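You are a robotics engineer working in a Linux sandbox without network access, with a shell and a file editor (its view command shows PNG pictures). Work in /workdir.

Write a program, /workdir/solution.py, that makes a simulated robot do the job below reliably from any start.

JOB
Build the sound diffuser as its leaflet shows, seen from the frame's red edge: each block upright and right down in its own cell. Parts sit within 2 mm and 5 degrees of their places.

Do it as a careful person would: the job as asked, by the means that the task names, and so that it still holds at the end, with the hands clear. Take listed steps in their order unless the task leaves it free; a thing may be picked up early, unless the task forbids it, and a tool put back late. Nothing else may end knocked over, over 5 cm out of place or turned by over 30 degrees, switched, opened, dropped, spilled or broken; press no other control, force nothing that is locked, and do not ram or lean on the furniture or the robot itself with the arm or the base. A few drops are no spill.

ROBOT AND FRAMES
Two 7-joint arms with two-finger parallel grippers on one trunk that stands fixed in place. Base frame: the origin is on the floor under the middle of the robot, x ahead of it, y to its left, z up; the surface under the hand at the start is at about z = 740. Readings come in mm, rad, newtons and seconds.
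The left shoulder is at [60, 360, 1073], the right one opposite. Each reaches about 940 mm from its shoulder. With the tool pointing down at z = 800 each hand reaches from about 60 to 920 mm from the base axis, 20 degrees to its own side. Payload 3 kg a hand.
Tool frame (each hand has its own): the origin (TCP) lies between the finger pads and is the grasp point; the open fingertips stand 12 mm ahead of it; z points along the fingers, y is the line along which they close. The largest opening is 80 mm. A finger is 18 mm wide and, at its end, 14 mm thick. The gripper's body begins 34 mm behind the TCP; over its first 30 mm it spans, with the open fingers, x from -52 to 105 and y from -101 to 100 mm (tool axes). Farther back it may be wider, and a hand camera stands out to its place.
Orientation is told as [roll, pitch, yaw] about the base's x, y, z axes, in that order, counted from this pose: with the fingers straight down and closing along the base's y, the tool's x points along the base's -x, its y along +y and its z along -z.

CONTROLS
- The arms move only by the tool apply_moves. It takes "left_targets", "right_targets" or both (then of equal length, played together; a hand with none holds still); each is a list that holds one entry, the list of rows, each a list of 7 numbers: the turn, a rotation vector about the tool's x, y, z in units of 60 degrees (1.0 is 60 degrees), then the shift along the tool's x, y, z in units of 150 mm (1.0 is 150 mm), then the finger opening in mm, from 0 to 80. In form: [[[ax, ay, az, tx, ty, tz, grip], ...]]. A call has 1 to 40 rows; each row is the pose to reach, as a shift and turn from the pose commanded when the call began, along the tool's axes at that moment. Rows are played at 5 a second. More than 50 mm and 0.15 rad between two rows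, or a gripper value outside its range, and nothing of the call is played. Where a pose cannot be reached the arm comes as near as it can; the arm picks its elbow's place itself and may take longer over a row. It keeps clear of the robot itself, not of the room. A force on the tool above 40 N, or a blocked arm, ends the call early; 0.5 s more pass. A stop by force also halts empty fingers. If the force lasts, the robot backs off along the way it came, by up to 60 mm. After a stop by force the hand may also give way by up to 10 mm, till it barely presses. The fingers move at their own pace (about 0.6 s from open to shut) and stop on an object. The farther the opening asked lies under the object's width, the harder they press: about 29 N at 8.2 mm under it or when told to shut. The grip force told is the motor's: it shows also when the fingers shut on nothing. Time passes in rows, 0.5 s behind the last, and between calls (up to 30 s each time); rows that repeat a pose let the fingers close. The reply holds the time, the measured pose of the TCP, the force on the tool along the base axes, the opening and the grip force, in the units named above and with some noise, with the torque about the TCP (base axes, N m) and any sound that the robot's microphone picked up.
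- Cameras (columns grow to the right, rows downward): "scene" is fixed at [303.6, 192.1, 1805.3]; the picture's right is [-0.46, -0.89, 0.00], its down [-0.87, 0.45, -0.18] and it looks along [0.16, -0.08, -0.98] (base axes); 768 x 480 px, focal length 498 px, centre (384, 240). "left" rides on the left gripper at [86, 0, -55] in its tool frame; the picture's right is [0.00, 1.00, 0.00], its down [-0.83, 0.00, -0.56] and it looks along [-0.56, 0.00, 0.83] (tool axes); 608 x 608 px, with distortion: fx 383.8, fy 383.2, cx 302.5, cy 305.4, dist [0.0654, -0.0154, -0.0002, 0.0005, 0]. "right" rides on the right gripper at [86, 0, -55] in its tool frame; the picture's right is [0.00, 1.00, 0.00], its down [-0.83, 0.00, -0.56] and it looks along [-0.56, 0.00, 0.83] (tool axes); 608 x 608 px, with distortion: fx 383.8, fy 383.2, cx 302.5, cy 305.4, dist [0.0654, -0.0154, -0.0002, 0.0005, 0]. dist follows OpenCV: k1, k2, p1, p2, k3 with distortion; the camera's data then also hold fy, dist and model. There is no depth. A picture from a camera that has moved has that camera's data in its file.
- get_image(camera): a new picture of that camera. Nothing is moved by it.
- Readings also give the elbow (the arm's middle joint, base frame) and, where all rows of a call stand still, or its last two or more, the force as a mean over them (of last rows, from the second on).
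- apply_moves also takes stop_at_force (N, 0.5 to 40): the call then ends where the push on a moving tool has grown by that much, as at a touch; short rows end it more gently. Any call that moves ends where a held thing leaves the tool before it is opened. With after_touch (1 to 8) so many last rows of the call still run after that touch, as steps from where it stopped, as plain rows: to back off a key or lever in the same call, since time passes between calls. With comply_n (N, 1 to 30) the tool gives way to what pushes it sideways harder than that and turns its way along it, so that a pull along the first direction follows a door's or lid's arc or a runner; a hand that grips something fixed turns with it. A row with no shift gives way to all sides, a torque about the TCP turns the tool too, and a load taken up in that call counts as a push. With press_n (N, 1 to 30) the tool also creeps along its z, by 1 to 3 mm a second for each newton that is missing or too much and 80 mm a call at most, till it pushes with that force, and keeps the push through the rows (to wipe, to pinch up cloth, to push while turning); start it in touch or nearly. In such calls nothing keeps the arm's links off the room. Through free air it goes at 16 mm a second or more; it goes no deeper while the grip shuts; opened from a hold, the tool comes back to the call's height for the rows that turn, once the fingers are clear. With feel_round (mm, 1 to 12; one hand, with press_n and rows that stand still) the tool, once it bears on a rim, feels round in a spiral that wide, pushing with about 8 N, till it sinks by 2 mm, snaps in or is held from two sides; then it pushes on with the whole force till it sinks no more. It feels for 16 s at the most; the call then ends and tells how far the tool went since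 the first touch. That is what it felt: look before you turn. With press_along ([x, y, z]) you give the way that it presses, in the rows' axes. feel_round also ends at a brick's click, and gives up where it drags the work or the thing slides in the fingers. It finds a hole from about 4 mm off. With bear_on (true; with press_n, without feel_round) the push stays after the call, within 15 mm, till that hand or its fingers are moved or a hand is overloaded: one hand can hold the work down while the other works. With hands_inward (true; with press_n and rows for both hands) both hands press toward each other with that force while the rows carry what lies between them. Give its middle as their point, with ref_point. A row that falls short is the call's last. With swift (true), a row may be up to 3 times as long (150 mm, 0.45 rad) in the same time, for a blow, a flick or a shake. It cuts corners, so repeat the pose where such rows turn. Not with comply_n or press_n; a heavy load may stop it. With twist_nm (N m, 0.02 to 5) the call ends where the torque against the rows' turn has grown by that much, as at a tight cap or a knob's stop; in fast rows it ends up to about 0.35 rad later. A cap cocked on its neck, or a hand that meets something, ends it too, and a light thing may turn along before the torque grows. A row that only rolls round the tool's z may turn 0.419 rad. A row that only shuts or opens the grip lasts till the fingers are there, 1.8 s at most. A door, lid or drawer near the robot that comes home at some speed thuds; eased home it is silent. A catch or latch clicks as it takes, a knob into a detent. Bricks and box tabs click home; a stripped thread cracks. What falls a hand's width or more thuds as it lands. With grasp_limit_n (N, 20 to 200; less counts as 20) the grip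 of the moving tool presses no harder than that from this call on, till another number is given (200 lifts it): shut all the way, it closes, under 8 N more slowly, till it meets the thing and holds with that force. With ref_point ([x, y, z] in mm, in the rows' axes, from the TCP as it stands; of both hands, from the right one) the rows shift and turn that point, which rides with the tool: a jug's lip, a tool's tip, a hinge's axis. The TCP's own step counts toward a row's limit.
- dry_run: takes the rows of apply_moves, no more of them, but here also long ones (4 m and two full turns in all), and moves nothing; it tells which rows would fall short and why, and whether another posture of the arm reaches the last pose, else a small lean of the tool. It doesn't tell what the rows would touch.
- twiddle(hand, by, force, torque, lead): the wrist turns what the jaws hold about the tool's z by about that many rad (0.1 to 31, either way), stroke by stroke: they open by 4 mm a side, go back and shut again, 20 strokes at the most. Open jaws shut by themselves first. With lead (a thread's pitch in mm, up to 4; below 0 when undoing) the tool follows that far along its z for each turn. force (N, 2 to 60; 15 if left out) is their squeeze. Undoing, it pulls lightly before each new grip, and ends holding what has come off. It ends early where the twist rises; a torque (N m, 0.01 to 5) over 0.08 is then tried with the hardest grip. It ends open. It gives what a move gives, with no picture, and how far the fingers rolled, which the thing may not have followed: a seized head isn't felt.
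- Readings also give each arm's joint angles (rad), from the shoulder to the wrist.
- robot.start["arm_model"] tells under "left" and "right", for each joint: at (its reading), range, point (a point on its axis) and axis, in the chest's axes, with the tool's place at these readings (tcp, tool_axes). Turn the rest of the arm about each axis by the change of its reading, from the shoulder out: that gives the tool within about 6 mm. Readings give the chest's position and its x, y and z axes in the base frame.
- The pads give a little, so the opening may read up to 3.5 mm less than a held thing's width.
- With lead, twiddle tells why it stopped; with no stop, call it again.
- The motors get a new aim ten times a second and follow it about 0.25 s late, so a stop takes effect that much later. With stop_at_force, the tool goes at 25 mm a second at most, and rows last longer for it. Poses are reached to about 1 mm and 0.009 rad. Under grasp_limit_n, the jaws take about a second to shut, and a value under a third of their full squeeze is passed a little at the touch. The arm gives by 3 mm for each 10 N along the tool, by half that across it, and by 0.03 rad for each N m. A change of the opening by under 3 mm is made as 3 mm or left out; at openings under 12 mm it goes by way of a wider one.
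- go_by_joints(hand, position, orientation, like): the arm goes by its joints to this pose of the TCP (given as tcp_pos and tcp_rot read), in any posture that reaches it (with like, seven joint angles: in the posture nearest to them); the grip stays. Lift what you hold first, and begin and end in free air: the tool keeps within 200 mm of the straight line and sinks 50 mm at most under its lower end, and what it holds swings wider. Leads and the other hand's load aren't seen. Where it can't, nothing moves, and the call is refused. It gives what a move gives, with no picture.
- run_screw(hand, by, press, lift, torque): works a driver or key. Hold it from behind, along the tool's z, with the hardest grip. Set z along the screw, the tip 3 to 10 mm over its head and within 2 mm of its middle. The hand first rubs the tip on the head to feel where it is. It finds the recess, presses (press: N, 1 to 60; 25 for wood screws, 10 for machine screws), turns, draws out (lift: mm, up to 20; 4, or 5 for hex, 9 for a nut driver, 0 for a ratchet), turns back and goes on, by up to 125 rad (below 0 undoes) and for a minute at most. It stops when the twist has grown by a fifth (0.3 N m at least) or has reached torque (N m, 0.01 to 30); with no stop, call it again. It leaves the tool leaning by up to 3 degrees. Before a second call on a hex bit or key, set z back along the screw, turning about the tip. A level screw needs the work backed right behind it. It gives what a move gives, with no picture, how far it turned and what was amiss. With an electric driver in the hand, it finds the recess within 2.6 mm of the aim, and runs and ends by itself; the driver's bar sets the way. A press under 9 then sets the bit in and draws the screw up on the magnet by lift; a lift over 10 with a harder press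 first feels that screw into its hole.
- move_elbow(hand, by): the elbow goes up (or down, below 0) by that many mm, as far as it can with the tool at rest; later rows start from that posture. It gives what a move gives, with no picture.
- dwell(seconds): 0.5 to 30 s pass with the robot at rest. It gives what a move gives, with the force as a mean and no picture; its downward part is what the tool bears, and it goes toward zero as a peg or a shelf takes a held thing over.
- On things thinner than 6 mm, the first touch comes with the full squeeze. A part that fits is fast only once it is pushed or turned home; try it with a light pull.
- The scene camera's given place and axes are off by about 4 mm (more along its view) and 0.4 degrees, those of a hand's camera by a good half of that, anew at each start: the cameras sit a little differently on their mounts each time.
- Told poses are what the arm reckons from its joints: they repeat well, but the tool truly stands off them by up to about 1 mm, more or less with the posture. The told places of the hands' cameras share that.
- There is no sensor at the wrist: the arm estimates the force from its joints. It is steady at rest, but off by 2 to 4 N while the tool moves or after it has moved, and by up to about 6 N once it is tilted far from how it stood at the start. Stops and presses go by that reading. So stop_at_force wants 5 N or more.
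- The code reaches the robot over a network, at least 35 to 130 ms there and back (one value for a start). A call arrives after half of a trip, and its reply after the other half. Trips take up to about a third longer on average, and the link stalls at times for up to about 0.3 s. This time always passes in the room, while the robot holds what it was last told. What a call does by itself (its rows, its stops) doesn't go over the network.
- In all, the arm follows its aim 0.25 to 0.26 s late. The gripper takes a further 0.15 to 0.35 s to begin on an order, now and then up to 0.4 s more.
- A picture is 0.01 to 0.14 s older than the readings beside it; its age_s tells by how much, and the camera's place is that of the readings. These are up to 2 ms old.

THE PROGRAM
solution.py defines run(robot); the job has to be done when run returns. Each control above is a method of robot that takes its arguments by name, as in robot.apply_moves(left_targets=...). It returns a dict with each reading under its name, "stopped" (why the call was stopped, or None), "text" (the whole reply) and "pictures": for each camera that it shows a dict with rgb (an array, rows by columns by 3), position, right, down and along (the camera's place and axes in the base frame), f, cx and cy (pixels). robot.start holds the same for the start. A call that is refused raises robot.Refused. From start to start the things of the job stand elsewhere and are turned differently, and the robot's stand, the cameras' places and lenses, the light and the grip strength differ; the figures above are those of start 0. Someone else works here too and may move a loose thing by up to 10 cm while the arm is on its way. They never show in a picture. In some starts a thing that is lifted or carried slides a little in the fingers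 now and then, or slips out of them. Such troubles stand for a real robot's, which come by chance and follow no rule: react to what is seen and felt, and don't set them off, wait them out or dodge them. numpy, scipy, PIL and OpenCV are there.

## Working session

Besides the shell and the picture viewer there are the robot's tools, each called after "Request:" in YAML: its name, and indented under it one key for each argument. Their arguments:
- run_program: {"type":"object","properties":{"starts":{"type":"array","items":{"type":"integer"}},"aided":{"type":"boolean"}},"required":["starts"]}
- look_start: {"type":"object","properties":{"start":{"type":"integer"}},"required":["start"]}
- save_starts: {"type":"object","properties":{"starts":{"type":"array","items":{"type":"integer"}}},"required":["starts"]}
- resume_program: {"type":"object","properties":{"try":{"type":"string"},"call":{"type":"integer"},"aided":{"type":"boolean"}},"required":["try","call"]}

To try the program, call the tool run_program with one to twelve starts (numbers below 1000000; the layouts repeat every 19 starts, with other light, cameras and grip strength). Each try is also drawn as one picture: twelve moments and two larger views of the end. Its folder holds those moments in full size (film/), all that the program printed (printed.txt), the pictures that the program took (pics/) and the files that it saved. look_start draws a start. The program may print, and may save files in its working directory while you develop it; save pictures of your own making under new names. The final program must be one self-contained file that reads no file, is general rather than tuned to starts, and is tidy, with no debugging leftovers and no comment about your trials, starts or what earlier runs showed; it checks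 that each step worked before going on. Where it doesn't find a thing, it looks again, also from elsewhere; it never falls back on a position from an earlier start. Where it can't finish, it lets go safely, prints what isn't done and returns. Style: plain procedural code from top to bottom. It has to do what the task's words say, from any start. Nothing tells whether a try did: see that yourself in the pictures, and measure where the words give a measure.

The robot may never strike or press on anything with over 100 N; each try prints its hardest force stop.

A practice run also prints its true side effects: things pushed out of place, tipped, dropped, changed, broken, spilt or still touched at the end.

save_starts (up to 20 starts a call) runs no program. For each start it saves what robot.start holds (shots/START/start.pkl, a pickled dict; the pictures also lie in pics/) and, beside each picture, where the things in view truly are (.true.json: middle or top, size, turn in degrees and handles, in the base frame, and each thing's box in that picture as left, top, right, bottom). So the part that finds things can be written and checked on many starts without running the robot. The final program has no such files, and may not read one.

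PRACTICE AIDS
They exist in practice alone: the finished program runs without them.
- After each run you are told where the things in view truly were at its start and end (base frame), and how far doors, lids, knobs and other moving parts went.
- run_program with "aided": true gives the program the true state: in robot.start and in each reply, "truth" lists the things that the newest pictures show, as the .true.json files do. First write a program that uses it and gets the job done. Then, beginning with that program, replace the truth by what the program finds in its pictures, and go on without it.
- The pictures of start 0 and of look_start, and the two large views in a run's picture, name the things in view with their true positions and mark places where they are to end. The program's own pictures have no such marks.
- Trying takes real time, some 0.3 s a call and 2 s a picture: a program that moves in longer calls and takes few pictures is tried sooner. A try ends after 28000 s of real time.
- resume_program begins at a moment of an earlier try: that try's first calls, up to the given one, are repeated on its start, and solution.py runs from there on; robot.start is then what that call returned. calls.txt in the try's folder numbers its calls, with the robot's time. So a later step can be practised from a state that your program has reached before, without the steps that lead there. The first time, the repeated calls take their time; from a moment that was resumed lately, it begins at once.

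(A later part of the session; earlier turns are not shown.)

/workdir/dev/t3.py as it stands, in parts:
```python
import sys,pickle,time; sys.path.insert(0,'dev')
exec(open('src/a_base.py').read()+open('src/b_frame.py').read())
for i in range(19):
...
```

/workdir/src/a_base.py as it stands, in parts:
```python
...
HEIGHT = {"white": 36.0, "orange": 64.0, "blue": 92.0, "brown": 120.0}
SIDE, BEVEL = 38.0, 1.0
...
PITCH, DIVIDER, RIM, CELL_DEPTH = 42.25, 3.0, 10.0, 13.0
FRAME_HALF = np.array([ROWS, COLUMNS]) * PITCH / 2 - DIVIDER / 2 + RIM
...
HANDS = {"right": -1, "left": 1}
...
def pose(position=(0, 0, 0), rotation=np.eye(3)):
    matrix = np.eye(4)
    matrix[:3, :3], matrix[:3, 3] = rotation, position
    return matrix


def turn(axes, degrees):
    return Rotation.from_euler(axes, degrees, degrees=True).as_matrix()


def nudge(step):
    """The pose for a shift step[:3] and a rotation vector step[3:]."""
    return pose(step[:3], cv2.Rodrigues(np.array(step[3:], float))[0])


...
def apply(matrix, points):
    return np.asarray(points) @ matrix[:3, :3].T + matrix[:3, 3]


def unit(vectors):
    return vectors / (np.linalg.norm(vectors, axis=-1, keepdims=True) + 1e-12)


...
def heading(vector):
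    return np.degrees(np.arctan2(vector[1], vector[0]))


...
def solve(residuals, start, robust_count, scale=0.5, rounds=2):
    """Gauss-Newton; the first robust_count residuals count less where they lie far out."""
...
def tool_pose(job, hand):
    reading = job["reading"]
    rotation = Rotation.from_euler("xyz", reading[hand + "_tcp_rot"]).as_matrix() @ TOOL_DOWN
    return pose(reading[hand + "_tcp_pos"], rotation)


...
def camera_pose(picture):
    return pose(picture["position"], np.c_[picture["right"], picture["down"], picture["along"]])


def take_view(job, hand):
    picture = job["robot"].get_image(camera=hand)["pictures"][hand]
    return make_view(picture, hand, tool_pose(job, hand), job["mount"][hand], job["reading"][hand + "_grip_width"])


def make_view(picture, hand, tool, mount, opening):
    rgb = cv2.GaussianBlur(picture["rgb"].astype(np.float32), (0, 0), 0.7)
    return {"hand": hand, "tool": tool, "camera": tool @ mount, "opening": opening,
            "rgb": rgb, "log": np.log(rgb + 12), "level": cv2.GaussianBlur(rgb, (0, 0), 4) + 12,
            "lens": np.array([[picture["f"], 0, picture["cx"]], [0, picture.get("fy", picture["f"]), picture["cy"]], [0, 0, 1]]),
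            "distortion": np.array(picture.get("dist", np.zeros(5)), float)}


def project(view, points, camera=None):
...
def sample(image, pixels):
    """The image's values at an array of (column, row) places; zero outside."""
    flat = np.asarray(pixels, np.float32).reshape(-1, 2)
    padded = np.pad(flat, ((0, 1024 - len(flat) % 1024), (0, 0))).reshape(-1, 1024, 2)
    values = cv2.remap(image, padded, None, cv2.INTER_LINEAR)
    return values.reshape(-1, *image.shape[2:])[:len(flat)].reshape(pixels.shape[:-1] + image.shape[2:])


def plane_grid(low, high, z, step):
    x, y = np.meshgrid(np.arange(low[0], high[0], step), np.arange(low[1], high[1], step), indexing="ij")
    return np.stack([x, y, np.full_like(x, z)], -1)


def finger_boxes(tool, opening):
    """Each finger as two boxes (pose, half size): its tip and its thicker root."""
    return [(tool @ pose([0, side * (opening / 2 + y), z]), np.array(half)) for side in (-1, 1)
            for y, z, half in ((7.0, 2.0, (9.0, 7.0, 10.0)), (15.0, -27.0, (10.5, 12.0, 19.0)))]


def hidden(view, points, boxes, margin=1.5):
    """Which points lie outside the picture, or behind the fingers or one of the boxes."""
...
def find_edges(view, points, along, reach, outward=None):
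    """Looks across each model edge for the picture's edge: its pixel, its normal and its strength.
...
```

View /workdir/tmp/a.png

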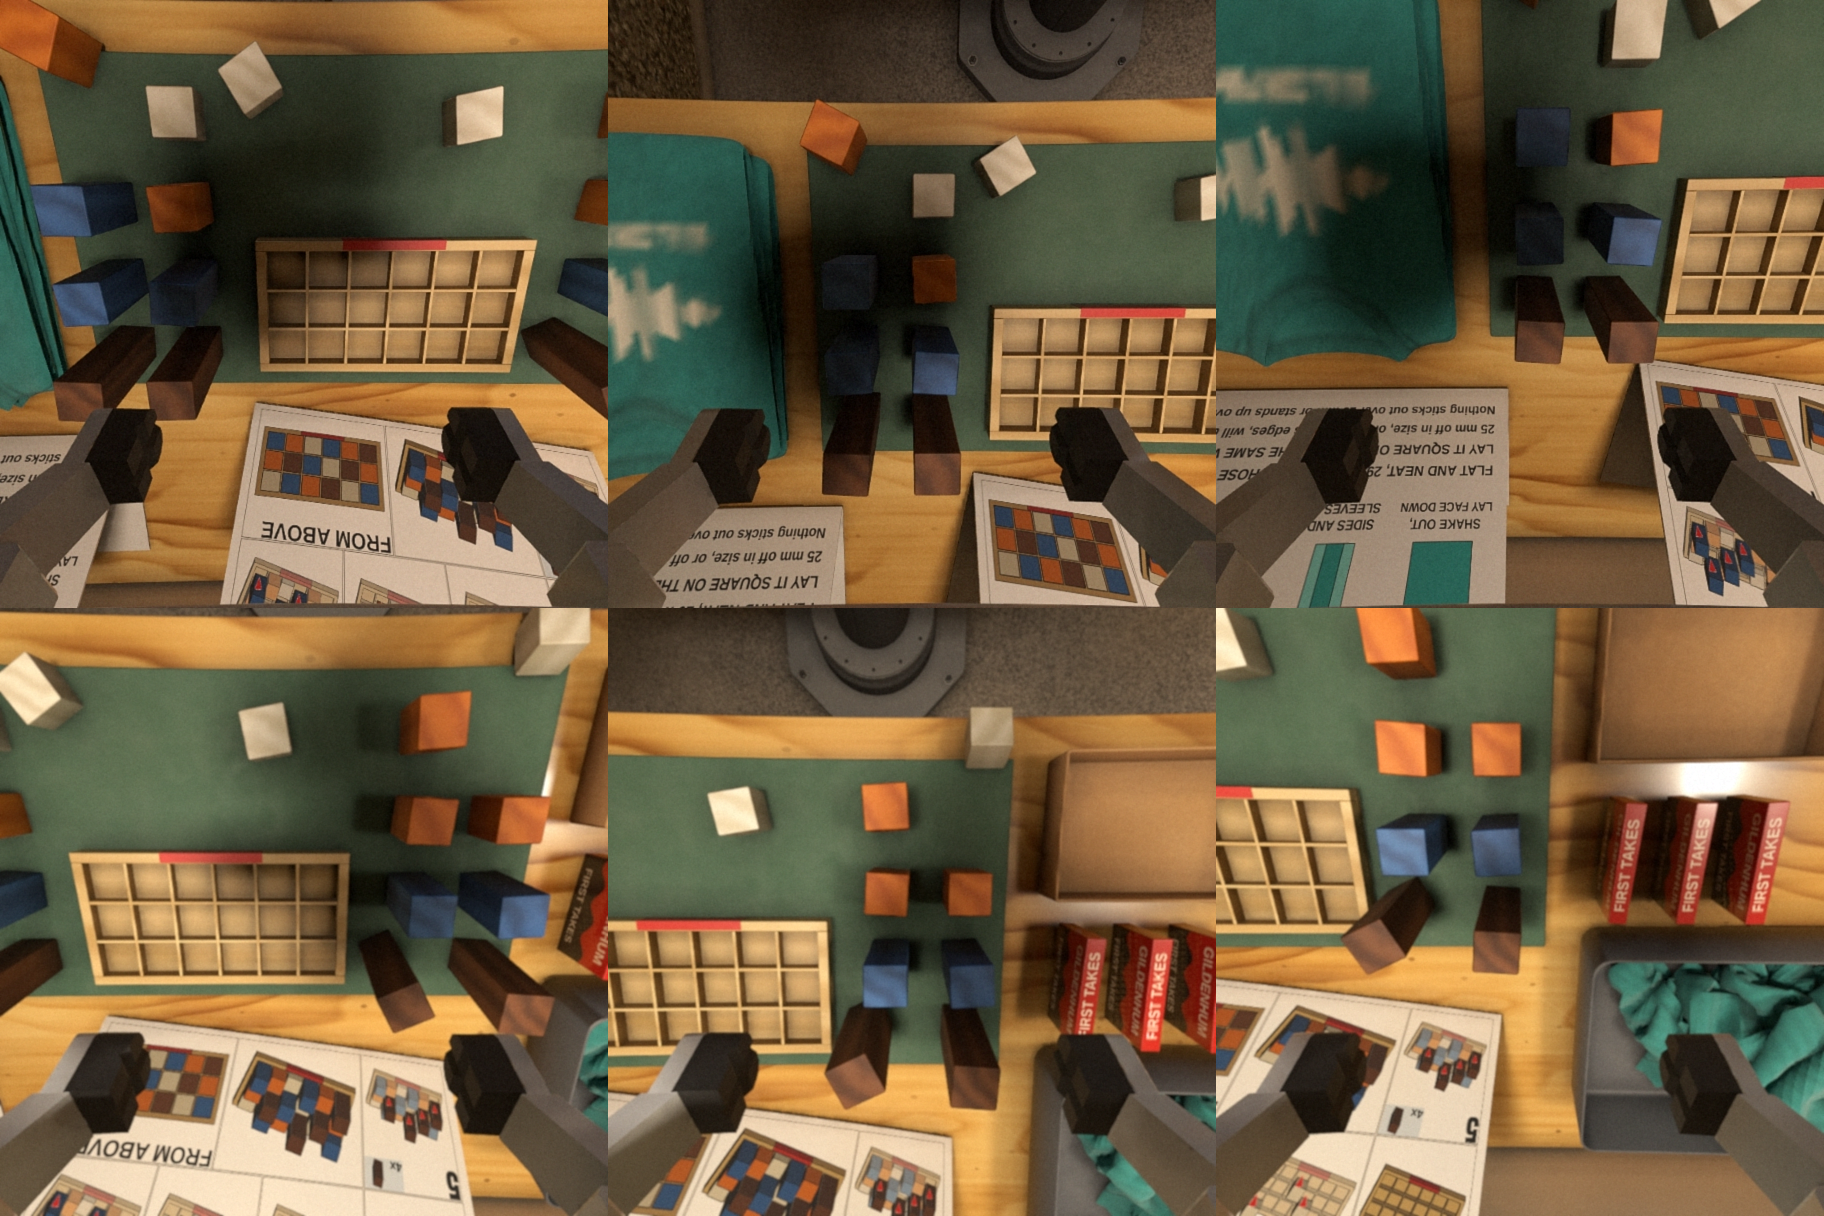

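```bash
cd /workdir; cat > dev/common.py <<'E'
import sys,pickle,time,glob,json
import numpy as np
np.set_printoptions(precision=2,suppress=True,linewidth=170)
src=''.join(open(f).read() for f in sorted(glob.glob('/workdir/src/*.py')))
exec(compile(src,'all','exec'))
def truth(start):
    T={}
    for t in json.load(open(f'/workdir/shots/{start%19}/pics/000_scene.true.json'))['things']:
        T[tuple(t['centre'])]=t
    return [(t['name'].split()[0],pose(t['centre'],turn('z',t['yaw'])),t['tilt']) for t in T.values()]
def load(start,tags=('survey',)):
    D=pickle.load(open(glob.glob(f'/workdir/runs/00[56]_start{start}/pics.pkl')[0],'rb'))
    return D,[make_view(p,h,tool,D[h][1],80) for tag,h,p,tool,_ in D['pics'] if tag in tags]
E
cat > dev/t4.py <<'E'
from common import *
im=np.full((900,1800,3),40,np.uint8); col=dict(white=(255,255,255),orange=(0,140,255),blue=(255,120,0),brown=(180,0,180),mat=(0,200,0),table=(0,255,255),frame=(120,200,200))
def add(name,c,ref):
    for k,r in enumerate((np.zeros(3),ref)):
        q=c-r
        for a in q:
            cv2.circle(im,(int(300+k*900+(a[0]-a[1])*380),int(400-(a[2]-a[1])*380)),1,col[name],-1)
S={}
for st in range(19):
  d=pickle.load(open(f'shots/{st}/start.pkl','rb'))
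  sets=[[make_view(d['pictures']['right'],'right',tool_pose({'reading':d},'right'),np.linalg.inv(tool_pose({'reading':d},'right'))@camera_pose(d['pictures']['right']),80)]]
  if st in (0,1,9,13,7):
    V=load(st)[1]; sets=[V[:3],V[3:]]
  T=truth(st); boxes=[(p,np.array([19,19,HEIGHT[c]/2])) for c,p,_ in T]
  b=[p for c,p,_ in T if c=='blue']; fx=np.median([p[0,3] for p in b])+30; fx=round((fx-16)/50)*50+16; fy=round((min(p[1,3] for p in b)+272+30)/50)*50-30
  rng=np.random.default_rng(0)
  for V in sets:
    def get(P,bx,n=12):
        o=[sample(v['log'],project(v,P))[~hidden(v,P,bx)] for v in V]; return np.concatenate(o)
    P=np.array([[fx+x,fy+y,772.] for x in (-67,67) for y in list(range(-130,-60,4))+list(range(60,130,4))])
    fr=get(P,boxes)
    if len(fr)<10: continue
    ref=np.median(fr-fr[:,1:2],0)-[.25,0,-.5]
    mat=get(np.c_[rng.uniform(-210,-90,30)+fx,rng.uniform(-280,280,30)+fy,np.full(30,750)],boxes)
    print(st,V[0]['hand'],ref,np.median(mat-mat[:,1:2],0) if len(mat) else None)
    add('frame',fr[::5],ref); add('mat',mat,ref)
    add('table',get(np.c_[rng.uniform(-262,-235,20)+fx,rng.uniform(-280,280,20)+fy,np.full(20,740)],boxes),ref)
    for i,(c,p,tilt) in enumerate(T):
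        if tilt: continue
        P=apply(p,np.c_[rng.uniform(-12,12,(5,2)),np.full(5,HEIGHT[c]/2)])
        x=get(P,boxes[:i]+boxes[i+1:]); add(c,x,ref); S.setdefault(c,[]).append(x)
for c,x in S.items(): print(c,np.percentile(np.concatenate(x)[:,1],[1,10,50,90,99]))
for k in (0,900): cv2.line(im,(300+k,0),(300+k,900),(90,90,90)); cv2.line(im,(0,400),(1800,400),(90,90,90))
cv2.imwrite('tmp/a.png',cv2.resize(im,None,fx=.75,fy=.75,interpolation=cv2.INTER_AREA))
E
python3 dev/t4.py
```

```text
0 right [-0.05  0.    0.04] [-0.16  0.   -0.28]
0 left [ 0.03  0.   -0.02] [-0.09  0.   -0.33]
1 right [-0.01  0.    0.06] [-0.1   0.   -0.28]
1 left [-0.1   0.    0.09] [-0.15  0.   -0.26]
2 right [-0.02  0.    0.06] [-0.06  0.   -0.32]
3 right [0.01 0.   0.01] [-0.07  0.   -0.29]
4 right [0.03 0.   0.01] None
5 right [-0.02  0.    0.08] [-0.12  0.   -0.24]
6 right [0.02 0.   0.01] None
7 right [-0.03  0.    0.06] [-0.14  0.   -0.26]
7 left [-0.06  0.    0.07] [-0.18  0.   -0.24]
8 right [0.01 0.   0.05] None
9 right [0.01 0.   0.06] [-0.1   0.   -0.26]
9 left [-0.02  0.    0.06] [-0.13  0.   -0.27]
10 right [ 0.05  0.   -0.02] [ 0.    0.   -0.35]
11 right [-0.03  0.    0.09] [-0.13  0.   -0.26]
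12 right [-0.05  0.    0.1 ] [-0.15  0.   -0.27]
13 right [0.   0.   0.04] [-0.11  0.   -0.28]
13 left [0.02 0.   0.04] [-0.11  0.   -0.27]
14 right [0.01 0.   0.02] None
15 right [-0.04  0.    0.1 ] [-0.14  0.   -0.25]
16 right [-0.02  0.    0.05] None
17 right [-0.08  0.    0.1 ] [-0.19  0.   -0.24]
18 right [-0.08  0.    0.15] [-0.17  0.   -0.22]
white [4.45 4.74 5.28 5.5  5.59]
orange [3.54 3.78 4.58 4.93 5.16]
blue [3.34 3.55 4.31 4.79 5.08]
brown [3.21 3.62 4.38 4.64 4.82]
```

View /workdir/tmp/a.png

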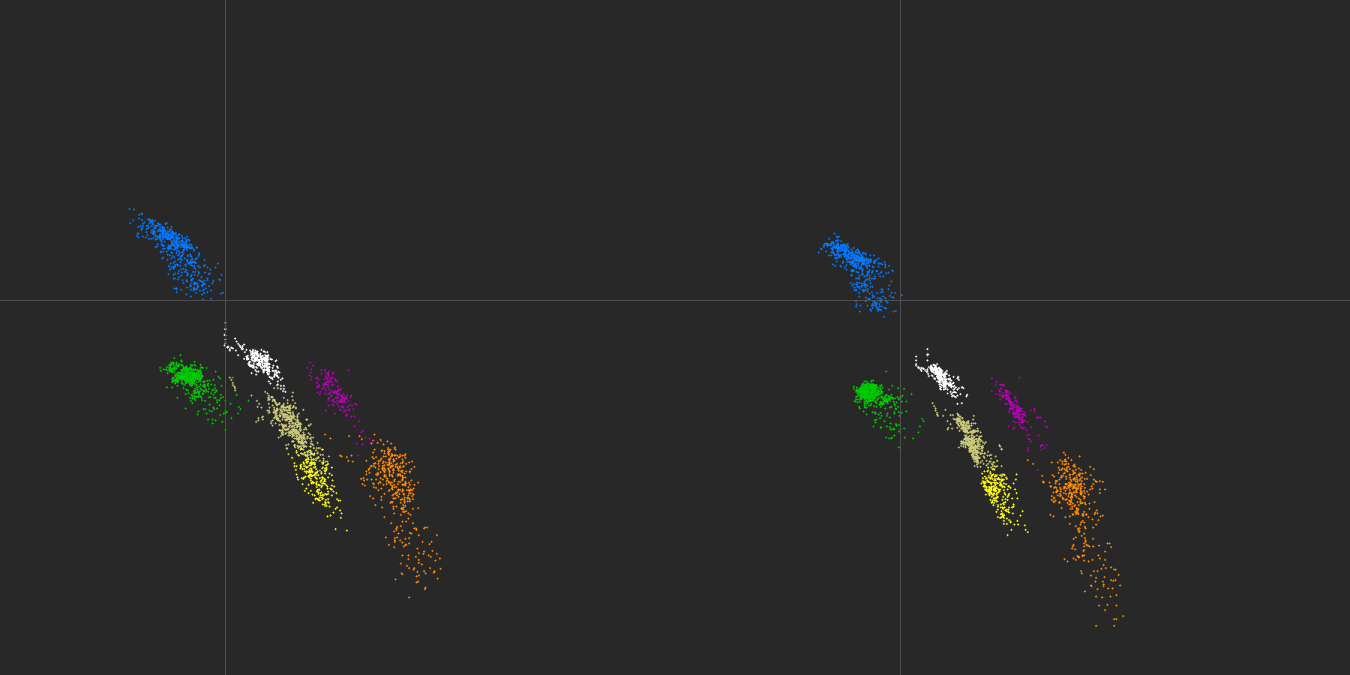

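```bash
cd /workdir; python3 - <<'E'
s=open('dev/t4.py').read()
s=s.replace("x=get(P,boxes[:i]+boxes[i+1:]); add(c,x,ref); S.setdefault(c,[]).append(x)","""h=HEIGHT[c]/2
        P=apply(p,rng.uniform(-1,1,(25,3))*[12,12,h-6])
        x=get(P,boxes[:i]+boxes[i+1:]); add(c,x,ref); S.setdefault(c,[]).append(x-ref)""")
s=s.replace("    print(st,V[0]['hand'],ref,np.median(mat-mat[:,1:2],0) if len(mat) else None)\n","""    S.setdefault('mat',[]).append(get(np.c_[rng.uniform(-200,60,400)+fx,rng.choice([-1,1],400)*rng.uniform(170,290,400)+fy,np.full(400,750)],[(b,h+3) for b,h in boxes]+[(pose([fx+46,fy+y,810]),np.array([45,45,65])) for y in (-272,-198,198,272)])-ref)
    S.setdefault('table',[]).append(get(np.c_[rng.uniform(-262,-235,100)+fx,rng.uniform(-280,280,100)+fy,np.full(100,740)],boxes)-ref)
    S.setdefault('frame',[]).append(get(np.c_[rng.uniform(-60,60,100)+fx,rng.uniform(-120,120,100)+fy,np.full(100,770)],boxes)-ref)
""")
s=s.replace("for c,x in S.items(): print(c,np.percentile(np.concatenate(x)[:,1],[1,10,50,90,99]))","""for c,x in S.items():
    x=np.concatenate(x); L=x.max(1)
    for lo,hi in ((2,3.2),(3.2,3.6),(3.6,4.1),(4.1,4.7),(4.7,6)):
        q=x[(L>lo)&(L<=hi)]
        if len(q)>15: print(c,lo,len(q),'a',np.percentile(q[:,0]-q[:,1],[3,50,97]),'b',np.percentile(q[:,2]-q[:,1],[3,50,97]),'a+b/2',np.percentile(q[:,0]-q[:,1]*1.5+q[:,2]/2,[3,50,97]))""")
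open('dev/t4b.py','w').write(s)
E
python3 dev/t4b.py
```

```text
mat 2 123 a [-0.12 -0.02  0.11] b [-0.47 -0.37 -0.26] a+b/2 [-0.3  -0.2  -0.05]
mat 3.2 261 a [-0.12 -0.05  0.06] b [-0.49 -0.41 -0.3 ] a+b/2 [-0.32 -0.25 -0.14]
mat 3.6 580 a [-0.13 -0.09 -0.01] b [-0.39 -0.32 -0.27] a+b/2 [-0.3  -0.25 -0.17]
mat 4.1 1011 a [-0.15 -0.1  -0.03] b [-0.36 -0.31 -0.27] a+b/2 [-0.3  -0.26 -0.19]
mat 4.7 198 a [-0.13 -0.09 -0.02] b [-0.35 -0.33 -0.28] a+b/2 [-0.3  -0.24 -0.18]
table 4.7 1405 a [0.3  0.34 0.46] b [-0.79 -0.67 -0.58] a+b/2 [-0.04  0.01  0.1 ]
frame 3.6 114 a [0.25 0.32 0.38] b [-0.71 -0.58 -0.41] a+b/2 [-0.02  0.03  0.08]
frame 4.1 632 a [0.2  0.32 0.41] b [-0.85 -0.58 -0.33] a+b/2 [-0.04  0.02  0.07]
frame 4.7 2666 a [0.21 0.25 0.35] b [-0.67 -0.47 -0.38] a+b/2 [-0.01  0.01  0.08]
white 4.1 102 a [0.09 0.19 0.25] b [-0.43 -0.37 -0.32] a+b/2 [-0.09  0.02  0.05]
white 4.7 1521 a [0.08 0.14 0.21] b [-0.33 -0.27 -0.22] a+b/2 [-0.05  0.01  0.06]
orange 4.1 540 a [0.6  0.68 0.77] b [-1.15 -0.95 -0.69] a+b/2 [0.12 0.21 0.32]
orange 4.7 1495 a [0.51 0.61 0.69] b [-0.94 -0.68 -0.57] a+b/2 [0.15 0.25 0.35]
blue 2 32 a [-0.15 -0.06  0.06] b [-0.1  -0.01  0.06] a+b/2 [-0.14 -0.07  0.05]
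blue 3.2 621 a [-0.2  -0.08  0.01] b [-0.05  0.04  0.17] a+b/2 [-0.16 -0.07  0.04]
blue 3.6 1005 a [-0.27 -0.14 -0.01] b [-0.04  0.11  0.22] a+b/2 [-0.18 -0.1   0.02]
blue 4.1 584 a [-0.24 -0.16 -0.07] b [0.1  0.14 0.2 ] a+b/2 [-0.17 -0.08 -0.  ]
blue 4.7 431 a [-0.23 -0.15 -0.05] b [0.1  0.15 0.19] a+b/2 [-0.15 -0.08  0.  ]
brown 3.2 164 a [0.28 0.41 0.5 ] b [-0.46 -0.36 -0.24] a+b/2 [0.1  0.23 0.34]
brown 3.6 585 a [0.35 0.44 0.52] b [-0.56 -0.44 -0.34] a+b/2 [0.12 0.22 0.3 ]
brown 4.1 258 a [0.35 0.45 0.54] b [-0.6  -0.49 -0.31] a+b/2 [0.16 0.21 0.27]
brown 4.7 116 a [0.33 0.4  0.47] b [-0.46 -0.37 -0.29] a+b/2 [0.18 0.21 0.27]
```

```bash
cd /workdir; python3 - <<'E'
s=open('src/a_base.py').read()
s=s.replace('''    return make_view(picture, hand, tool_pose(job, hand), job["mount"][hand], job["reading"][hand + "_grip_width"])


def make_view(picture, hand, tool, mount, opening):
    rgb = cv2.GaussianBlur(picture["rgb"].astype(np.float32), (0, 0), 0.7)
''','''    return make_view(picture, hand, tool_pose(job, hand), job["mount"][hand], job["reading"][hand + "_grip_width"], job["cast"][hand])


def make_view(picture, hand, tool, mount, opening, cast=np.zeros(3)):
    rgb = cv2.GaussianBlur(picture["rgb"].astype(np.float32), (0, 0), 0.7)
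''').replace('"log": np.log(rgb + 12), "level"','"log": np.log(rgb + 12) - np.float32(cast), "level"')
open('src/a_base.py','w').write(s)
E
cat >> src/b_frame.py <<'E'


def colour_cast(views, frame):
    """The camera's colour cast as log gains, taken from the bare wood of the frame's rim."""
    rim = np.array([[x, y * (FRAME_HALF[1] - RIM / 2), 0] for x in range(-60, 61, 4) for y in (-1, 1)]
                   + [[FRAME_HALF[0] - RIM / 2, y, 0] for y in range(-120, 121, 4)])
    points = apply(frame, rim)
    wood = np.concatenate([sample(view["log"], project(view, points))[~hidden(view, points, [])] for view in views])
    wood = wood[wood[:, 1] >= np.median(wood[:, 1])]
    return np.median(wood - wood[:, 1:2], 0) - [0.24, 0, -0.48]
E
cat > src/c_blocks.py <<'E'


# ---------------------------------------------------------------- finding blocks

def half_size(colour):
    return np.array([SIDE, SIDE, HEIGHT[colour]]) / 2


def box_of(block):
    return block["pose"], half_size(block["colour"])


def lean(matrix):
    """The angle between a block's long axis and the vertical."""
    return np.degrees(np.arccos(min(abs(matrix[2, 2]), 1.0)))


def colour_shares(log_rgb):
    """How much each pixel looks like each block colour, from 0 to 1, in the order of HEIGHT."""
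    def ramp(value, zero, one):
        return np.clip((value - zero) / (one - zero), 0, 1)

    red, blue = log_rgb[..., 0] - log_rgb[..., 1], log_rgb[..., 2] - log_rgb[..., 1]
    ruddy, warm, light = red + blue / 2, red - blue, log_rgb.max(-1)
    reddish = ramp(ruddy, 0.07, 0.14) * ramp(ruddy, 0.55, 0.42)
    return np.stack([ramp(ruddy, -0.18, -0.1) * ramp(ruddy, 0.16, 0.1) * ramp(warm, 0.75, 0.6) * ramp(blue, -0.03, -0.1) * ramp(light, 3.5, 3.9),
                     reddish * ramp(warm, 0.9, 1.1),
                     ramp(blue - red, -0.2, -0.07) * ramp(blue, -0.2, -0.1) * ramp(red, -0.55, -0.4),
                     reddish * ramp(warm, 1.25, 1.1) * ramp(warm, 0.4, 0.5) * ramp(light, 5.45, 5.25)], -1).astype(np.float32)


def colour_map(view):
    if "colours" not in view:
        view["colours"] = colour_shares(cv2.GaussianBlur(view["log"], (0, 0), 1.0))
    return view["colours"]


def box_edges(box, half, eye, spacing=5.0):
    """Points on those rounded edges of a box that face the eye, in the box's own frame.

    Gives the points, their directions, and which of them lie on the outline.
    """
    eye = apply(np.linalg.inv(box), eye)
    points, along, outline = [], [], []
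    for axis, first, second in itertools.product(range(3), (-1, 1), (-1, 1)):
        direction, normal_a, normal_b = np.roll(np.eye(3), -axis, 0) * [[1], [first], [second]]
        faces = int(eye @ normal_a > half @ abs(normal_a)) + int(eye @ normal_b > half @ abs(normal_b))
        if faces:
            core = (normal_a + normal_b) * (half - BEVEL)
            bulge = unit(normal_a + normal_b if faces == 2 else np.cross(direction, eye - core))
            steps = np.linspace(4 - half[axis], half[axis] - 4, int(2 * half[axis] / spacing))
            points += list(core + BEVEL * bulge * np.sign(bulge @ core) + steps[:, None] * direction)
            along += [direction] * len(steps)
            outline += [faces == 1] * len(steps)
    return np.array(points).reshape(-1, 3), np.array(along).reshape(-1, 3), np.array(outline, bool)


def match_box(view, box, half, others, reach):
    """The box's edges that the view shows: own points, pixels, normals, weights; and how many were looked for."""
    own, along, outline = box_edges(box, half, view["camera"][:3, 3])
    in_sight = ~hidden(view, apply(box, own), others)
    own, along, outline = own[in_sight], along[in_sight], outline[in_sight]
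    pixels, normals, strength = find_edges(view, apply(box, own), along @ box[:3, :3].T, reach)
    keep = strength > 0.05
    weights = np.where(outline, 1.0, 0.5) * np.minimum(strength / 0.15, 1)
    return own[keep], pixels[keep], normals[keep], weights[keep], len(own)


def fit_box(views, box, half, others, spread, reaches=(6, 4, 2.5, 2)):
    """Fits a box to the edges in the views; spread tells how far it may shift and turn along its own axes.

    Gives the pose and the share of the edges in sight that fit.
    """
    x, spread = np.zeros(6), np.array(spread, float)

    def residuals(x):
        placed = box @ nudge(x)
        return np.concatenate([((project(view, apply(placed, own)) - pixels) * normals).sum(1) * weights
                               for view, (own, pixels, normals, weights, _) in zip(views, matches)] + [x / spread])

    for reach in reaches:
        matches = [match_box(view, box @ nudge(x), half, others, reach) for view in views]
        count = sum(len(match[0]) for match in matches)
        x = solve(residuals, x, count, max(0.4, reach / 5), rounds=1)
    share = (np.abs(residuals(x)[:count]) < 0.7).sum() / max(sum(match[4] for match in matches), 20)
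    return box @ nudge(x), share


def body_points(half, inset):
    """Points along a box's edges and on its faces, drawn in by inset."""
    steps = [np.linspace(-1, 1, count) for count in (3, 3, max(3, int(half[2] / 9)))]
    grid = np.array(list(itertools.product(*steps)))
    return grid[np.abs(grid).max(1) > 0.99] * (half - inset)


def colour_share(views, block, others):
    """The share of the block's visible body that shows its colour, or None if too little of it is in sight."""
    points = apply(block["pose"], body_points(half_size(block["colour"]), 4))
    channel = list(HEIGHT).index(block["colour"])
    seen = np.concatenate([sample(colour_map(view), project(view, points))[~hidden(view, points, others), channel] for view in views])
    return seen.mean() if len(seen) >= 10 else None


def colour_hull(views, low, high, known):
    """For each colour and each 4 mm cube of the space, how well the views agree that a new block fills it."""
    grid = np.stack([plane_grid(low, high, z, 4.0) for z in np.arange(low[2], high[2], 4.0)], 2).astype(np.float32)
    total, count = np.zeros(grid.shape[:3] + (4,), np.float32), np.zeros(grid.shape[:3] + (4,), np.float32)
    for view in views:
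        shares = colour_map(view)
        clear = np.ones(shares.shape[:2], np.float32)
        for box, half in [(box, half + 3) for box, half in finger_boxes(view["tool"], view["opening"])] + known:
            corners = apply(box, body_points(half, -1))
            if ((corners - view["camera"][:3, 3]) @ view["camera"][:3, 2]).min() > 10:
                cv2.fillConvexPoly(clear, cv2.convexHull(project(view, corners).astype(np.int32)), 0)
        bare = 1 - np.minimum(shares.sum(-1, keepdims=True), 1)
        pixels = project(view, grid, view["camera"].astype(np.float32))
        total += sample((shares - 1.5 * bare) * clear[..., None], pixels)
        count += sample((0.3 + 0.7 * np.maximum(shares, bare)) * clear[..., None], pixels)
    return total / np.maximum(count, 2.0)


def hull_guesses(hull, low, colour, rotations, heights, count):
    """The poses in which a block of this colour fills the hull best, best first."""
    field = np.pad(hull[..., list(HEIGHT).index(colour)], 20, constant_values=-0.3)
    cubes = np.argwhere(field > 0.3)
    if heights is None:
        cubes = cubes[np.argsort(-cv2.blur(field, (7, 7))[tuple(cubes.T)])[:2500]]
    else:
        cubes = cubes[np.isin(cubes[:, 2], np.round((np.array(heights) - low[2]) / 4) + 20)]
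    if not len(cubes):
        return []
    strides = np.array(field.strides) // field.itemsize
    inner, outer = body_points(half_size(colour), 3), body_points(half_size(colour), -7)
    starts, flat, filled = cubes @ strides, field.ravel(), np.maximum(field, 0).ravel()
    scores = np.array([flat[starts[:, None] + np.round(inner @ rotation.T / 4).astype(int) @ strides].mean(1)
                       - 0.5 * filled[starts[:, None] + np.round(outer @ rotation.T / 4).astype(int) @ strides].mean(1)
                       for rotation in rotations])
    guesses = []
    while len(guesses) < count and scores.max() > 0.1:
        k, n = np.unravel_index(scores.argmax(), scores.shape)
        guesses.append((scores[k, n], pose(low + (cubes[n] - 20) * 4.0, rotations[k])))
        scores[:, np.linalg.norm(cubes - cubes[n], axis=1) < 5] = 0
    return guesses
E
cat > dev/t5.py <<'E'
from common import *
def draw(v,blocks):
    im=np.clip(v['rgb'],0,255).astype(np.uint8)[:,:,::-1].copy()
    for b in blocks:
        o,_,_=box_edges(*box_of(b),v['camera'][:3,3],2)
        for u in project(v,apply(b['pose'],o)): cv2.circle(im,tuple(np.round(u).astype(int)),0,(0,255,255),-1)
    return im
def loadv(st):
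    D,V=load(st,('cal',)); cast={h:colour_cast([v for v in V if v['hand']==h],D[h][0]) for h in HANDS}
    return D,[make_view(p,h,tool,D[h][1],80,cast[h]) for tag,h,p,tool,_ in D['pics'] if tag=='survey']
if __name__=='__main__':
  for st in (0,1,9,13,7):
    D,V=loadv(st); F=D['right'][0]; T=truth(st)
    t=time.time(); low=F[:3,3]+[-300,-400,-30]; high=F[:3,3]+[130,400,140]
    hull=colour_hull(V,low,high,[]); print('==',st,time.time()-t)
    for c in HEIGHT:
        G=hull_guesses(hull,low,c,[turn('z',a) for a in np.arange(0,90,7.5)],[750+HEIGHT[c]/2,740+HEIGHT[c]/2],9)
        o=[]
        for s,g in G:
            b,sh=fit_box(V,g,half_size(c),[],[5,5,3,.01,.01,.2]); cs=colour_share(V,dict(pose=b,colour=c),[])
            e=min([(np.linalg.norm(p[:3,3]-b[:3,3]),(heading(b[:,0])-heading(p[:,0])+45)%90-45) for cc,p,_ in T if cc==c])
            o.append(f'[{s:.2f} {sh:.2f} {cs:.2f} e{e[0]:.1f} {e[1]:.0f}]')
        print(c,*o)
    print(time.time()-t)
    if st==9:
        pal=np.float32([[255,255,255],[0,140,255],[255,100,0],[160,0,160]])
        ims=[np.clip(colour_map(v)@pal,0,255).astype(np.uint8) for v in V]
        cv2.imwrite('tmp/a.png',cv2.resize(np.vstack([np.hstack(ims[j*3:j*3+3]) for j in range(2)]),None,fx=.6,fy=.6,interpolation=cv2.INTER_AREA))
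E
python3 dev/t5.py
```

```text
== 0 0.5287003517150879
white [0.94 0.75 1.00 e0.5 1] [0.89 0.78 0.98 e1.1 -0] [0.89 0.72 0.98 e0.4 -0] [0.75 0.43 0.95 e125.0 22] [0.74 0.47 0.96 e116.9 -5] [0.63 0.40 0.97 e103.8 -6] [0.61 0.32 0.91 e116.8 24] [0.58 0.34 0.75 e383.0 4] [0.50 0.48 0.98 e8.6 -19]
orange [0.95 0.85 1.00 e1.6 -0] [0.93 0.78 0.99 e2.6 1] [0.93 0.83 0.98 e2.6 -0] [0.91 0.81 0.98 e0.6 -0] [0.82 0.84 0.90 e0.9 -0] [0.37 0.32 0.75 e18.9 -2] [0.36 0.41 0.76 e17.7 -0] [0.28 0.38 0.73 e21.3 3] [0.27 0.44 0.69 e15.0 1]
blue [0.97 0.80 1.00 e2.6 1] [0.90 0.84 1.00 e1.6 0] [0.89 0.78 0.96 e2.9 -0] [0.86 0.71 1.00 e0.7 0] [0.86 0.77 0.98 e2.7 -0] [0.38 0.33 0.80 e20.3 -10] [0.31 0.30 0.76 e26.6 -35] [0.31 0.29 0.68 e22.7 4] [0.26 0.20 0.68 e23.7 -20]
brown [0.84 0.74 0.93 e86.3 41] [0.83 0.88 0.96 e3.0 1] [0.78 0.82 0.97 e73.5 -3] [0.72 0.76 0.90 e0.9 1] [0.66 0.50 0.92 e13.0 4] [0.57 0.47 0.90 e75.4 -1] [0.46 0.38 0.82 e85.4 13] [0.38 0.29 0.76 e21.3 16] [0.30 0.48 0.71 e38.8 11]
1.9755487442016602
== 1 0.49326658248901367
white [0.96 0.79 1.00 e0.5 -0] [0.92 0.88 0.98 e0.9 -0] [0.90 0.74 0.97 e1.4 1] [0.88 0.72 0.98 e0.8 1] [0.80 0.33 1.00 e136.8 -31] [0.80 0.42 1.00 e121.2 -31] [0.72 0.38 1.00 e109.8 -30] [0.67 0.34 1.00 e134.5 -3] [0.56 0.38 1.00 e103.1 -31]
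orange [0.94 0.79 0.94 e0.9 0] [0.92 0.73 0.97 e1.6 -1] [0.91 0.75 1.00 e2.6 0] [0.90 0.78 0.98 e0.7 1] [0.73 0.84 0.87 e0.8 -0] [0.68 0.35 0.85 e19.0 -2] [0.42 0.16 0.62 e29.4 -28] [0.36 0.25 0.70 e27.2 43] [0.30 0.26 0.58 e44.7 42]
blue [0.92 0.92 0.99 e1.5 1] [0.90 0.81 0.99 e1.9 1] [0.88 0.68 1.00 e1.7 -0] [0.87 0.72 0.99 e1.3 0] [0.83 0.81 0.95 e1.0 0] [0.44 0.26 0.78 e20.4 8] [0.40 0.26 0.78 e19.5 -0] [0.29 0.23 0.71 e24.2 -32] [0.28 0.22 0.68 e24.7 35]
brown [0.86 0.82 0.99 e1.9 1] [0.83 0.81 0.97 e73.1 -3] [0.81 0.71 0.94 e1.2 1] [0.78 0.68 0.94 e73.3 7] [0.75 0.62 0.99 e3.3 2] [0.74 0.33 0.94 e194.1 1] [0.72 0.07 0.99 e213.7 11] [0.66 0.39 0.91 e73.0 -9] [0.65 0.13 0.95 e229.4 4]
1.9814393520355225
== 9 0.45764851570129395
white [0.94 0.67 1.00 e1.6 0] [0.93 0.73 0.99 e2.7 -1] [0.93 0.74 0.98 e0.7 -0] [0.85 0.47 0.99 e5.9 -1] [0.81 0.26 1.00 e128.3 -12] [0.81 0.32 1.00 e118.7 -10] [0.76 0.28 1.00 e110.8 -9] [0.73 0.34 1.00 e127.3 -33] [0.64 0.35 1.00 e109.6 -10]
orange [0.93 0.86 1.00 e3.0 -0] [0.92 0.61 1.00 e2.8 1] [0.90 0.84 0.90 e0.5 1] [0.88 0.73 0.96 e2.4 0] [0.84 0.92 0.99 e0.5 -0] [0.69 0.37 0.90 e19.1 -3] [0.39 0.35 0.76 e19.1 0] [0.26 0.40 0.72 e22.1 -40] [0.23 0.34 0.70 e15.1 -3]
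blue [0.93 0.87 0.99 e0.9 0] [0.89 0.83 0.98 e1.4 -0] [0.87 0.70 0.99 e2.2 -2] [0.85 0.75 0.98 e0.2 0] [0.82 0.67 0.94 e3.4 -0] [0.39 0.22 0.80 e23.1 -42] [0.30 0.26 0.72 e22.7 -25] [0.24 0.33 0.68 e27.7 -6] [0.24 0.39 0.66 e24.3 8]
brown [0.86 0.60 0.93 e96.6 32] [0.85 0.66 0.97 e3.9 1] [0.81 0.85 0.95 e74.3 -3] [0.75 0.77 0.91 e0.6 1] [0.65 0.33 0.89 e19.5 12] [0.58 0.53 0.90 e76.7 0] [0.42 0.31 0.78 e100.2 -23] [0.38 0.35 0.78 e19.9 17] [0.37 0.38 0.72 e188.5 -23]
1.9028136730194092
== 13 0.5377006530761719
white [0.98 0.82 1.00 e1.3 0] [0.95 0.77 1.00 e0.5 -0] [0.92 0.70 0.99 e1.1 0] [0.89 0.69 0.97 e1.8 -0] [0.82 0.46 1.00 e130.7 -25] [0.79 0.40 1.00 e124.0 -26] [0.76 0.32 1.00 e141.6 -23] [0.68 0.31 1.00 e120.2 -24] [0.60 0.39 1.00 e134.6 -15]
orange [0.97 0.82 0.99 e1.4 -1] [0.94 0.69 1.00 e0.8 0] [0.93 0.75 0.99 e0.4 -0] [0.92 0.83 0.97 e1.7 -0] [0.81 0.76 0.93 e1.7 1] [0.19 0.39 0.71 e18.6 -0] [0.15 0.32 0.59 e24.4 -2] [0.13 0.28 0.68 e16.8 2] [0.10 0.33 0.70 e17.3 -1]
blue [0.97 0.86 1.00 e2.5 1] [0.90 0.75 1.00 e0.5 -0] [0.89 0.95 0.99 e2.3 1] [0.88 0.74 1.00 e1.9 0] [0.88 0.72 0.95 e1.3 0] [0.44 0.27 0.82 e16.8 -2] [0.39 0.37 0.82 e16.0 2] [0.38 0.39 0.79 e11.6 -27] [0.38 0.25 0.82 e16.7 38]
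brown [0.85 0.87 0.97 e1.8 0] [0.81 0.88 0.97 e99.1 14] [0.78 0.73 0.93 e74.8 6] [0.69 0.60 0.90 e1.0 -1] [0.49 0.34 0.83 e27.1 12] [0.47 0.44 0.89 e102.1 9] [0.44 0.33 0.80 e10.3 4] [0.32 0.56 0.31 e150.2 4] [0.31 0.23 0.75 e80.3 13]
2.002553701400757
== 7 0.5221240520477295
white [0.95 0.76 1.00 e2.1 -1] [0.94 0.79 1.00 e0.6 -0] [0.92 0.75 0.99 e1.2 -0] [0.87 0.81 0.97 e0.8 1] [0.77 0.29 0.98 e146.9 0] [0.77 0.29 0.97 e148.2 -4] [0.70 0.30 0.98 e137.7 -5] [0.66 0.36 0.97 e133.4 2] [0.58 0.30 0.77 e327.8 26]
orange [0.94 0.81 0.99 e2.0 -0] [0.93 0.78 0.99 e1.0 1] [0.92 0.87 0.98 e1.2 1] [0.87 0.81 0.95 e0.5 0] [0.83 0.82 0.91 e0.4 0] [0.42 0.45 0.82 e5.5 3] [0.33 0.46 0.76 e13.1 0] [0.24 0.39 0.66 e16.2 0] [0.23 0.14 0.68 e12.3 10]
blue [0.95 0.89 0.99 e0.2 1] [0.90 0.89 0.98 e0.7 0] [0.88 0.77 1.00 e1.2 -0] [0.88 0.72 0.96 e2.2 0] [0.87 0.74 1.00 e0.3 0] [0.42 0.41 0.80 e16.8 2] [0.32 0.37 0.75 e19.7 3] [0.32 0.25 0.74 e25.6 -37] [0.25 0.47 0.72 e23.4 12]
brown [0.83 0.74 0.95 e3.4 1] [0.82 0.88 0.96 e74.0 -3] [0.75 0.66 0.92 e73.5 6] [0.70 0.75 0.87 e0.4 1] [0.57 0.74 0.95 e2.2 1] [0.54 0.56 0.90 e76.4 0] [0.46 0.36 0.76 e19.5 16] [0.43 0.34 0.79 e27.5 10] [0.42 0.26 0.76 e81.0 -15]
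2.008517265319824
```

View /workdir/tmp/a.png

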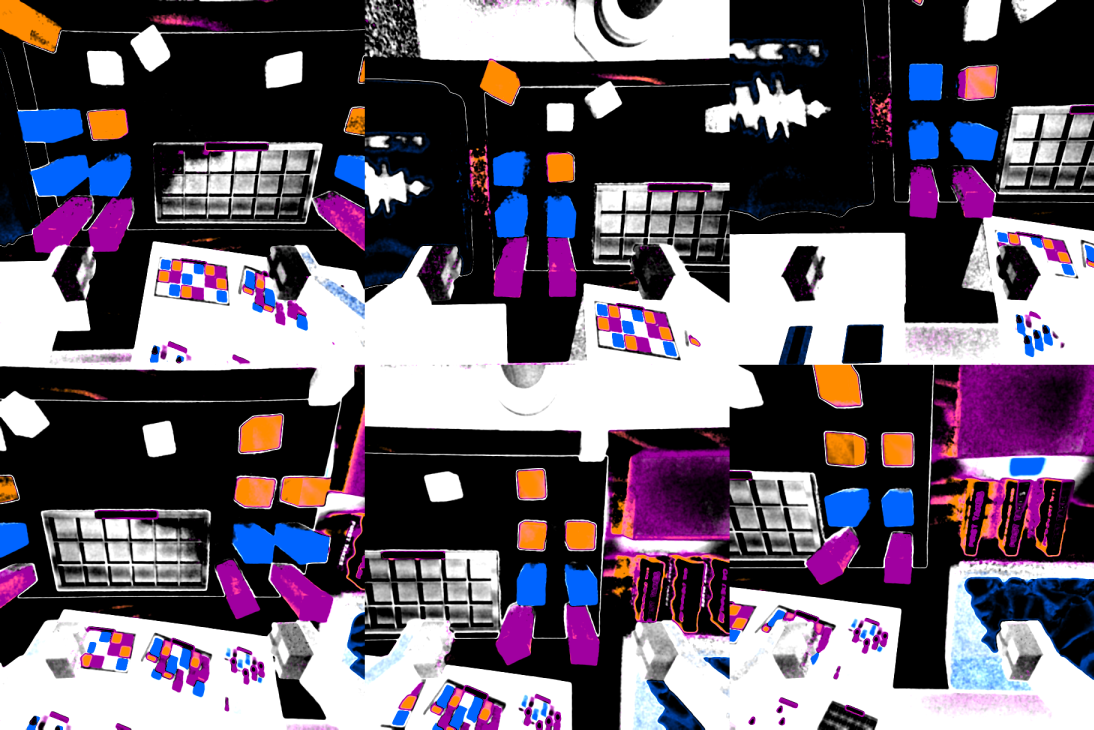

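```bash
cd /workdir; cat > dev/t6.py <<'E'
from t5 import *
import common
DS={st:loadv(st) for st in (0,1,9,13,7)}
for bev in (0.5,1.,1.5,2.):
    common.BEVEL=bev; E=[];SH=[]
    for st,(D,V) in DS.items():
        T=truth(st); boxes=[(p,half_size(c)) for c,p,_ in T]
        for i,(c,p,tilt) in enumerate(T):
            if tilt: continue
            b,sh=fit_box(V,p,half_size(c),boxes[:i]+boxes[i+1:],[5,5,3,.01,.01,.2],(4,2.5,2)); E.append(np.r_[b[:3,3]-p[:3,3],p[1,3]-D['right'][0][1,3],st,HEIGHT[c]]); SH.append(sh)
    E=np.array(E); print(bev,E[:,:3].mean(0),E[:,:3].std(0),np.mean(SH))
    if bev==1:
        for st in DS: print(st,'L',E[(E[:,4]==st)&(E[:,3]>0)][:,:3].mean(0),'R',E[(E[:,4]==st)&(E[:,3]<0)][:,:3].mean(0))
        for h in HEIGHT.values(): print(h,E[E[:,5]==h][:,:3].mean(0))
D,V=DS[7]; T=truth(7)
B=[dict(colour=c,pose=fit_box(V,p,half_size(c),[],[5,5,3,.01,.01,.2])[0]) for c,p,_ in T]
cv2.imwrite('tmp/a.png',np.hstack([cv2.resize(draw(V[k],B)[80:500,130:480],None,fx=2,fy=2,interpolation=cv2.INTER_NEAREST) for k in (1,4)]))
E
python3 dev/t6.py
```

```text
0.5 [ 0.37  0.27 -1.16] [0.72 0.48 0.9 ] 0.7541718623670652
1.0 [ 0.33  0.27 -0.86] [0.64 0.46 0.85] 0.7865403456458816
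0 L [ 0.5   0.55 -1.95] R [ 0.16  0.43 -0.66]
1 L [-0.06  0.77 -0.38] R [ 0.48  0.61 -0.27]
9 L [ 1.62  0.53 -1.74] R [ 0.22 -0.21 -0.57]
13 L [ 0.21 -0.44 -0.38] R [ 0.2  -0.11 -1.67]
7 L [ 0.04  0.49 -0.95] R [ 0.17  0.16 -0.24]
36.0 [-0.14  0.19 -0.7 ]
64.0 [ 0.25  0.3  -0.87]
92.0 [ 0.54  0.27 -0.86]
120.0 [ 0.9   0.35 -1.1 ]
1.5 [ 0.29  0.27 -0.58] [0.58 0.45 0.82] 0.8194927955969747
2.0 [ 0.25  0.27 -0.35] [0.55 0.44 0.81] 0.8396915020428956
```

```bash
cd /workdir; cat > dev/t7.py <<'E'
from t5 import *
import common
D,V=loadv(0); P=pickle.load(open('runs/004_start0/pics.pkl','rb'))
W=[make_view(p,h,pose(*tp),D[h][1],w) for (h,p,tp),w in zip(P,[55,55,37.4,37.4,37,37,37,50,60,55,55,38,38,38,38,38,38,50,60])]
for bev in (.5,1,1.5,2,2.5,3):
    common.BEVEL=bev; o=[]
    for k,c,p in ((0,'white',[386,-228,768]),(1,'white',[386,-228,768]),(3,'white',[386,-228,886]),(9,'brown',[611,-228,810]),(10,'brown',[611,-228,810]),(12,'brown',[611,-228,948])):
        b,sh=fit_box([W[k]],pose(p),half_size(c),[],[5,5,5,.01,.01,.1],(8,6,4,2.5,2,2)); o.append(f'{b[:3,3]-p} {sh:.2f}')
        if bev==1.5 and k in (1,12): globals()[f'im{k}']=draw(W[k],[dict(pose=b,colour=c)])
    print(bev,*o)
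g=lambda m:(255*(m/255.)**.6).astype(np.uint8)
cv2.imwrite('tmp/a.png',np.hstack([cv2.resize(g(im1[320:560,190:420]),None,fx=4,fy=4,interpolation=cv2.INTER_CUBIC),cv2.resize(g(im12[220:560,190:420]),None,fx=960/340,fy=960/340,interpolation=cv2.INTER_CUBIC)]))
E
python3 dev/t7.py
```

```text
0.5 [ 1.21 -0.03 -2.6 ] 0.88 [ 1.36  0.4  -0.45] 0.84 [ 0.74  0.37 -0.69] 0.65 [ 2.25  0.65 -2.36] 0.78 [ 1.17  0.41 -0.72] 0.73 [ 0.49  0.06 -1.39] 0.81
1 [ 0.89 -0.04 -1.74] 0.94 [ 0.84  0.4  -0.02] 0.90 [ 0.27  0.38 -0.28] 0.81 [ 1.75  0.64 -1.69] 0.80 [ 0.77  0.41 -0.35] 0.73 [ 0.04  0.1  -1.  ] 0.84
1.5 [ 0.5  -0.04 -0.81] 0.98 [0.28 0.4  0.42] 0.96 [-0.21  0.37  0.13] 0.86 [ 1.33  0.66 -1.08] 0.80 [0.37 0.4  0.03] 0.73 [-0.41  0.04 -0.62] 0.86
2 [ 0.07 -0.04  0.17] 0.98 [-0.29  0.39  0.85] 0.98 [-0.76  0.37  0.57] 0.89 [ 0.93  0.67 -0.49] 0.80 [-0.02  0.38  0.41] 0.73 [-0.79  0.02 -0.28] 0.89
2.5 [-0.36 -0.04  1.15] 0.98 [-0.85  0.39  1.28] 1.00 [-1.35  0.38  1.02] 1.00 [0.53 0.68 0.09] 0.78 [-0.43  0.37  0.78] 0.73 [-1.19  0.02  0.09] 0.90
3 [-0.8  -0.04  2.14] 0.98 [-1.38  0.39  1.7 ] 0.98 [-1.92  0.37  1.47] 0.94 [0.11 0.68 0.69] 0.80 [-0.83  0.36  1.15] 0.76 [-1.58  0.    0.46] 0.93
```

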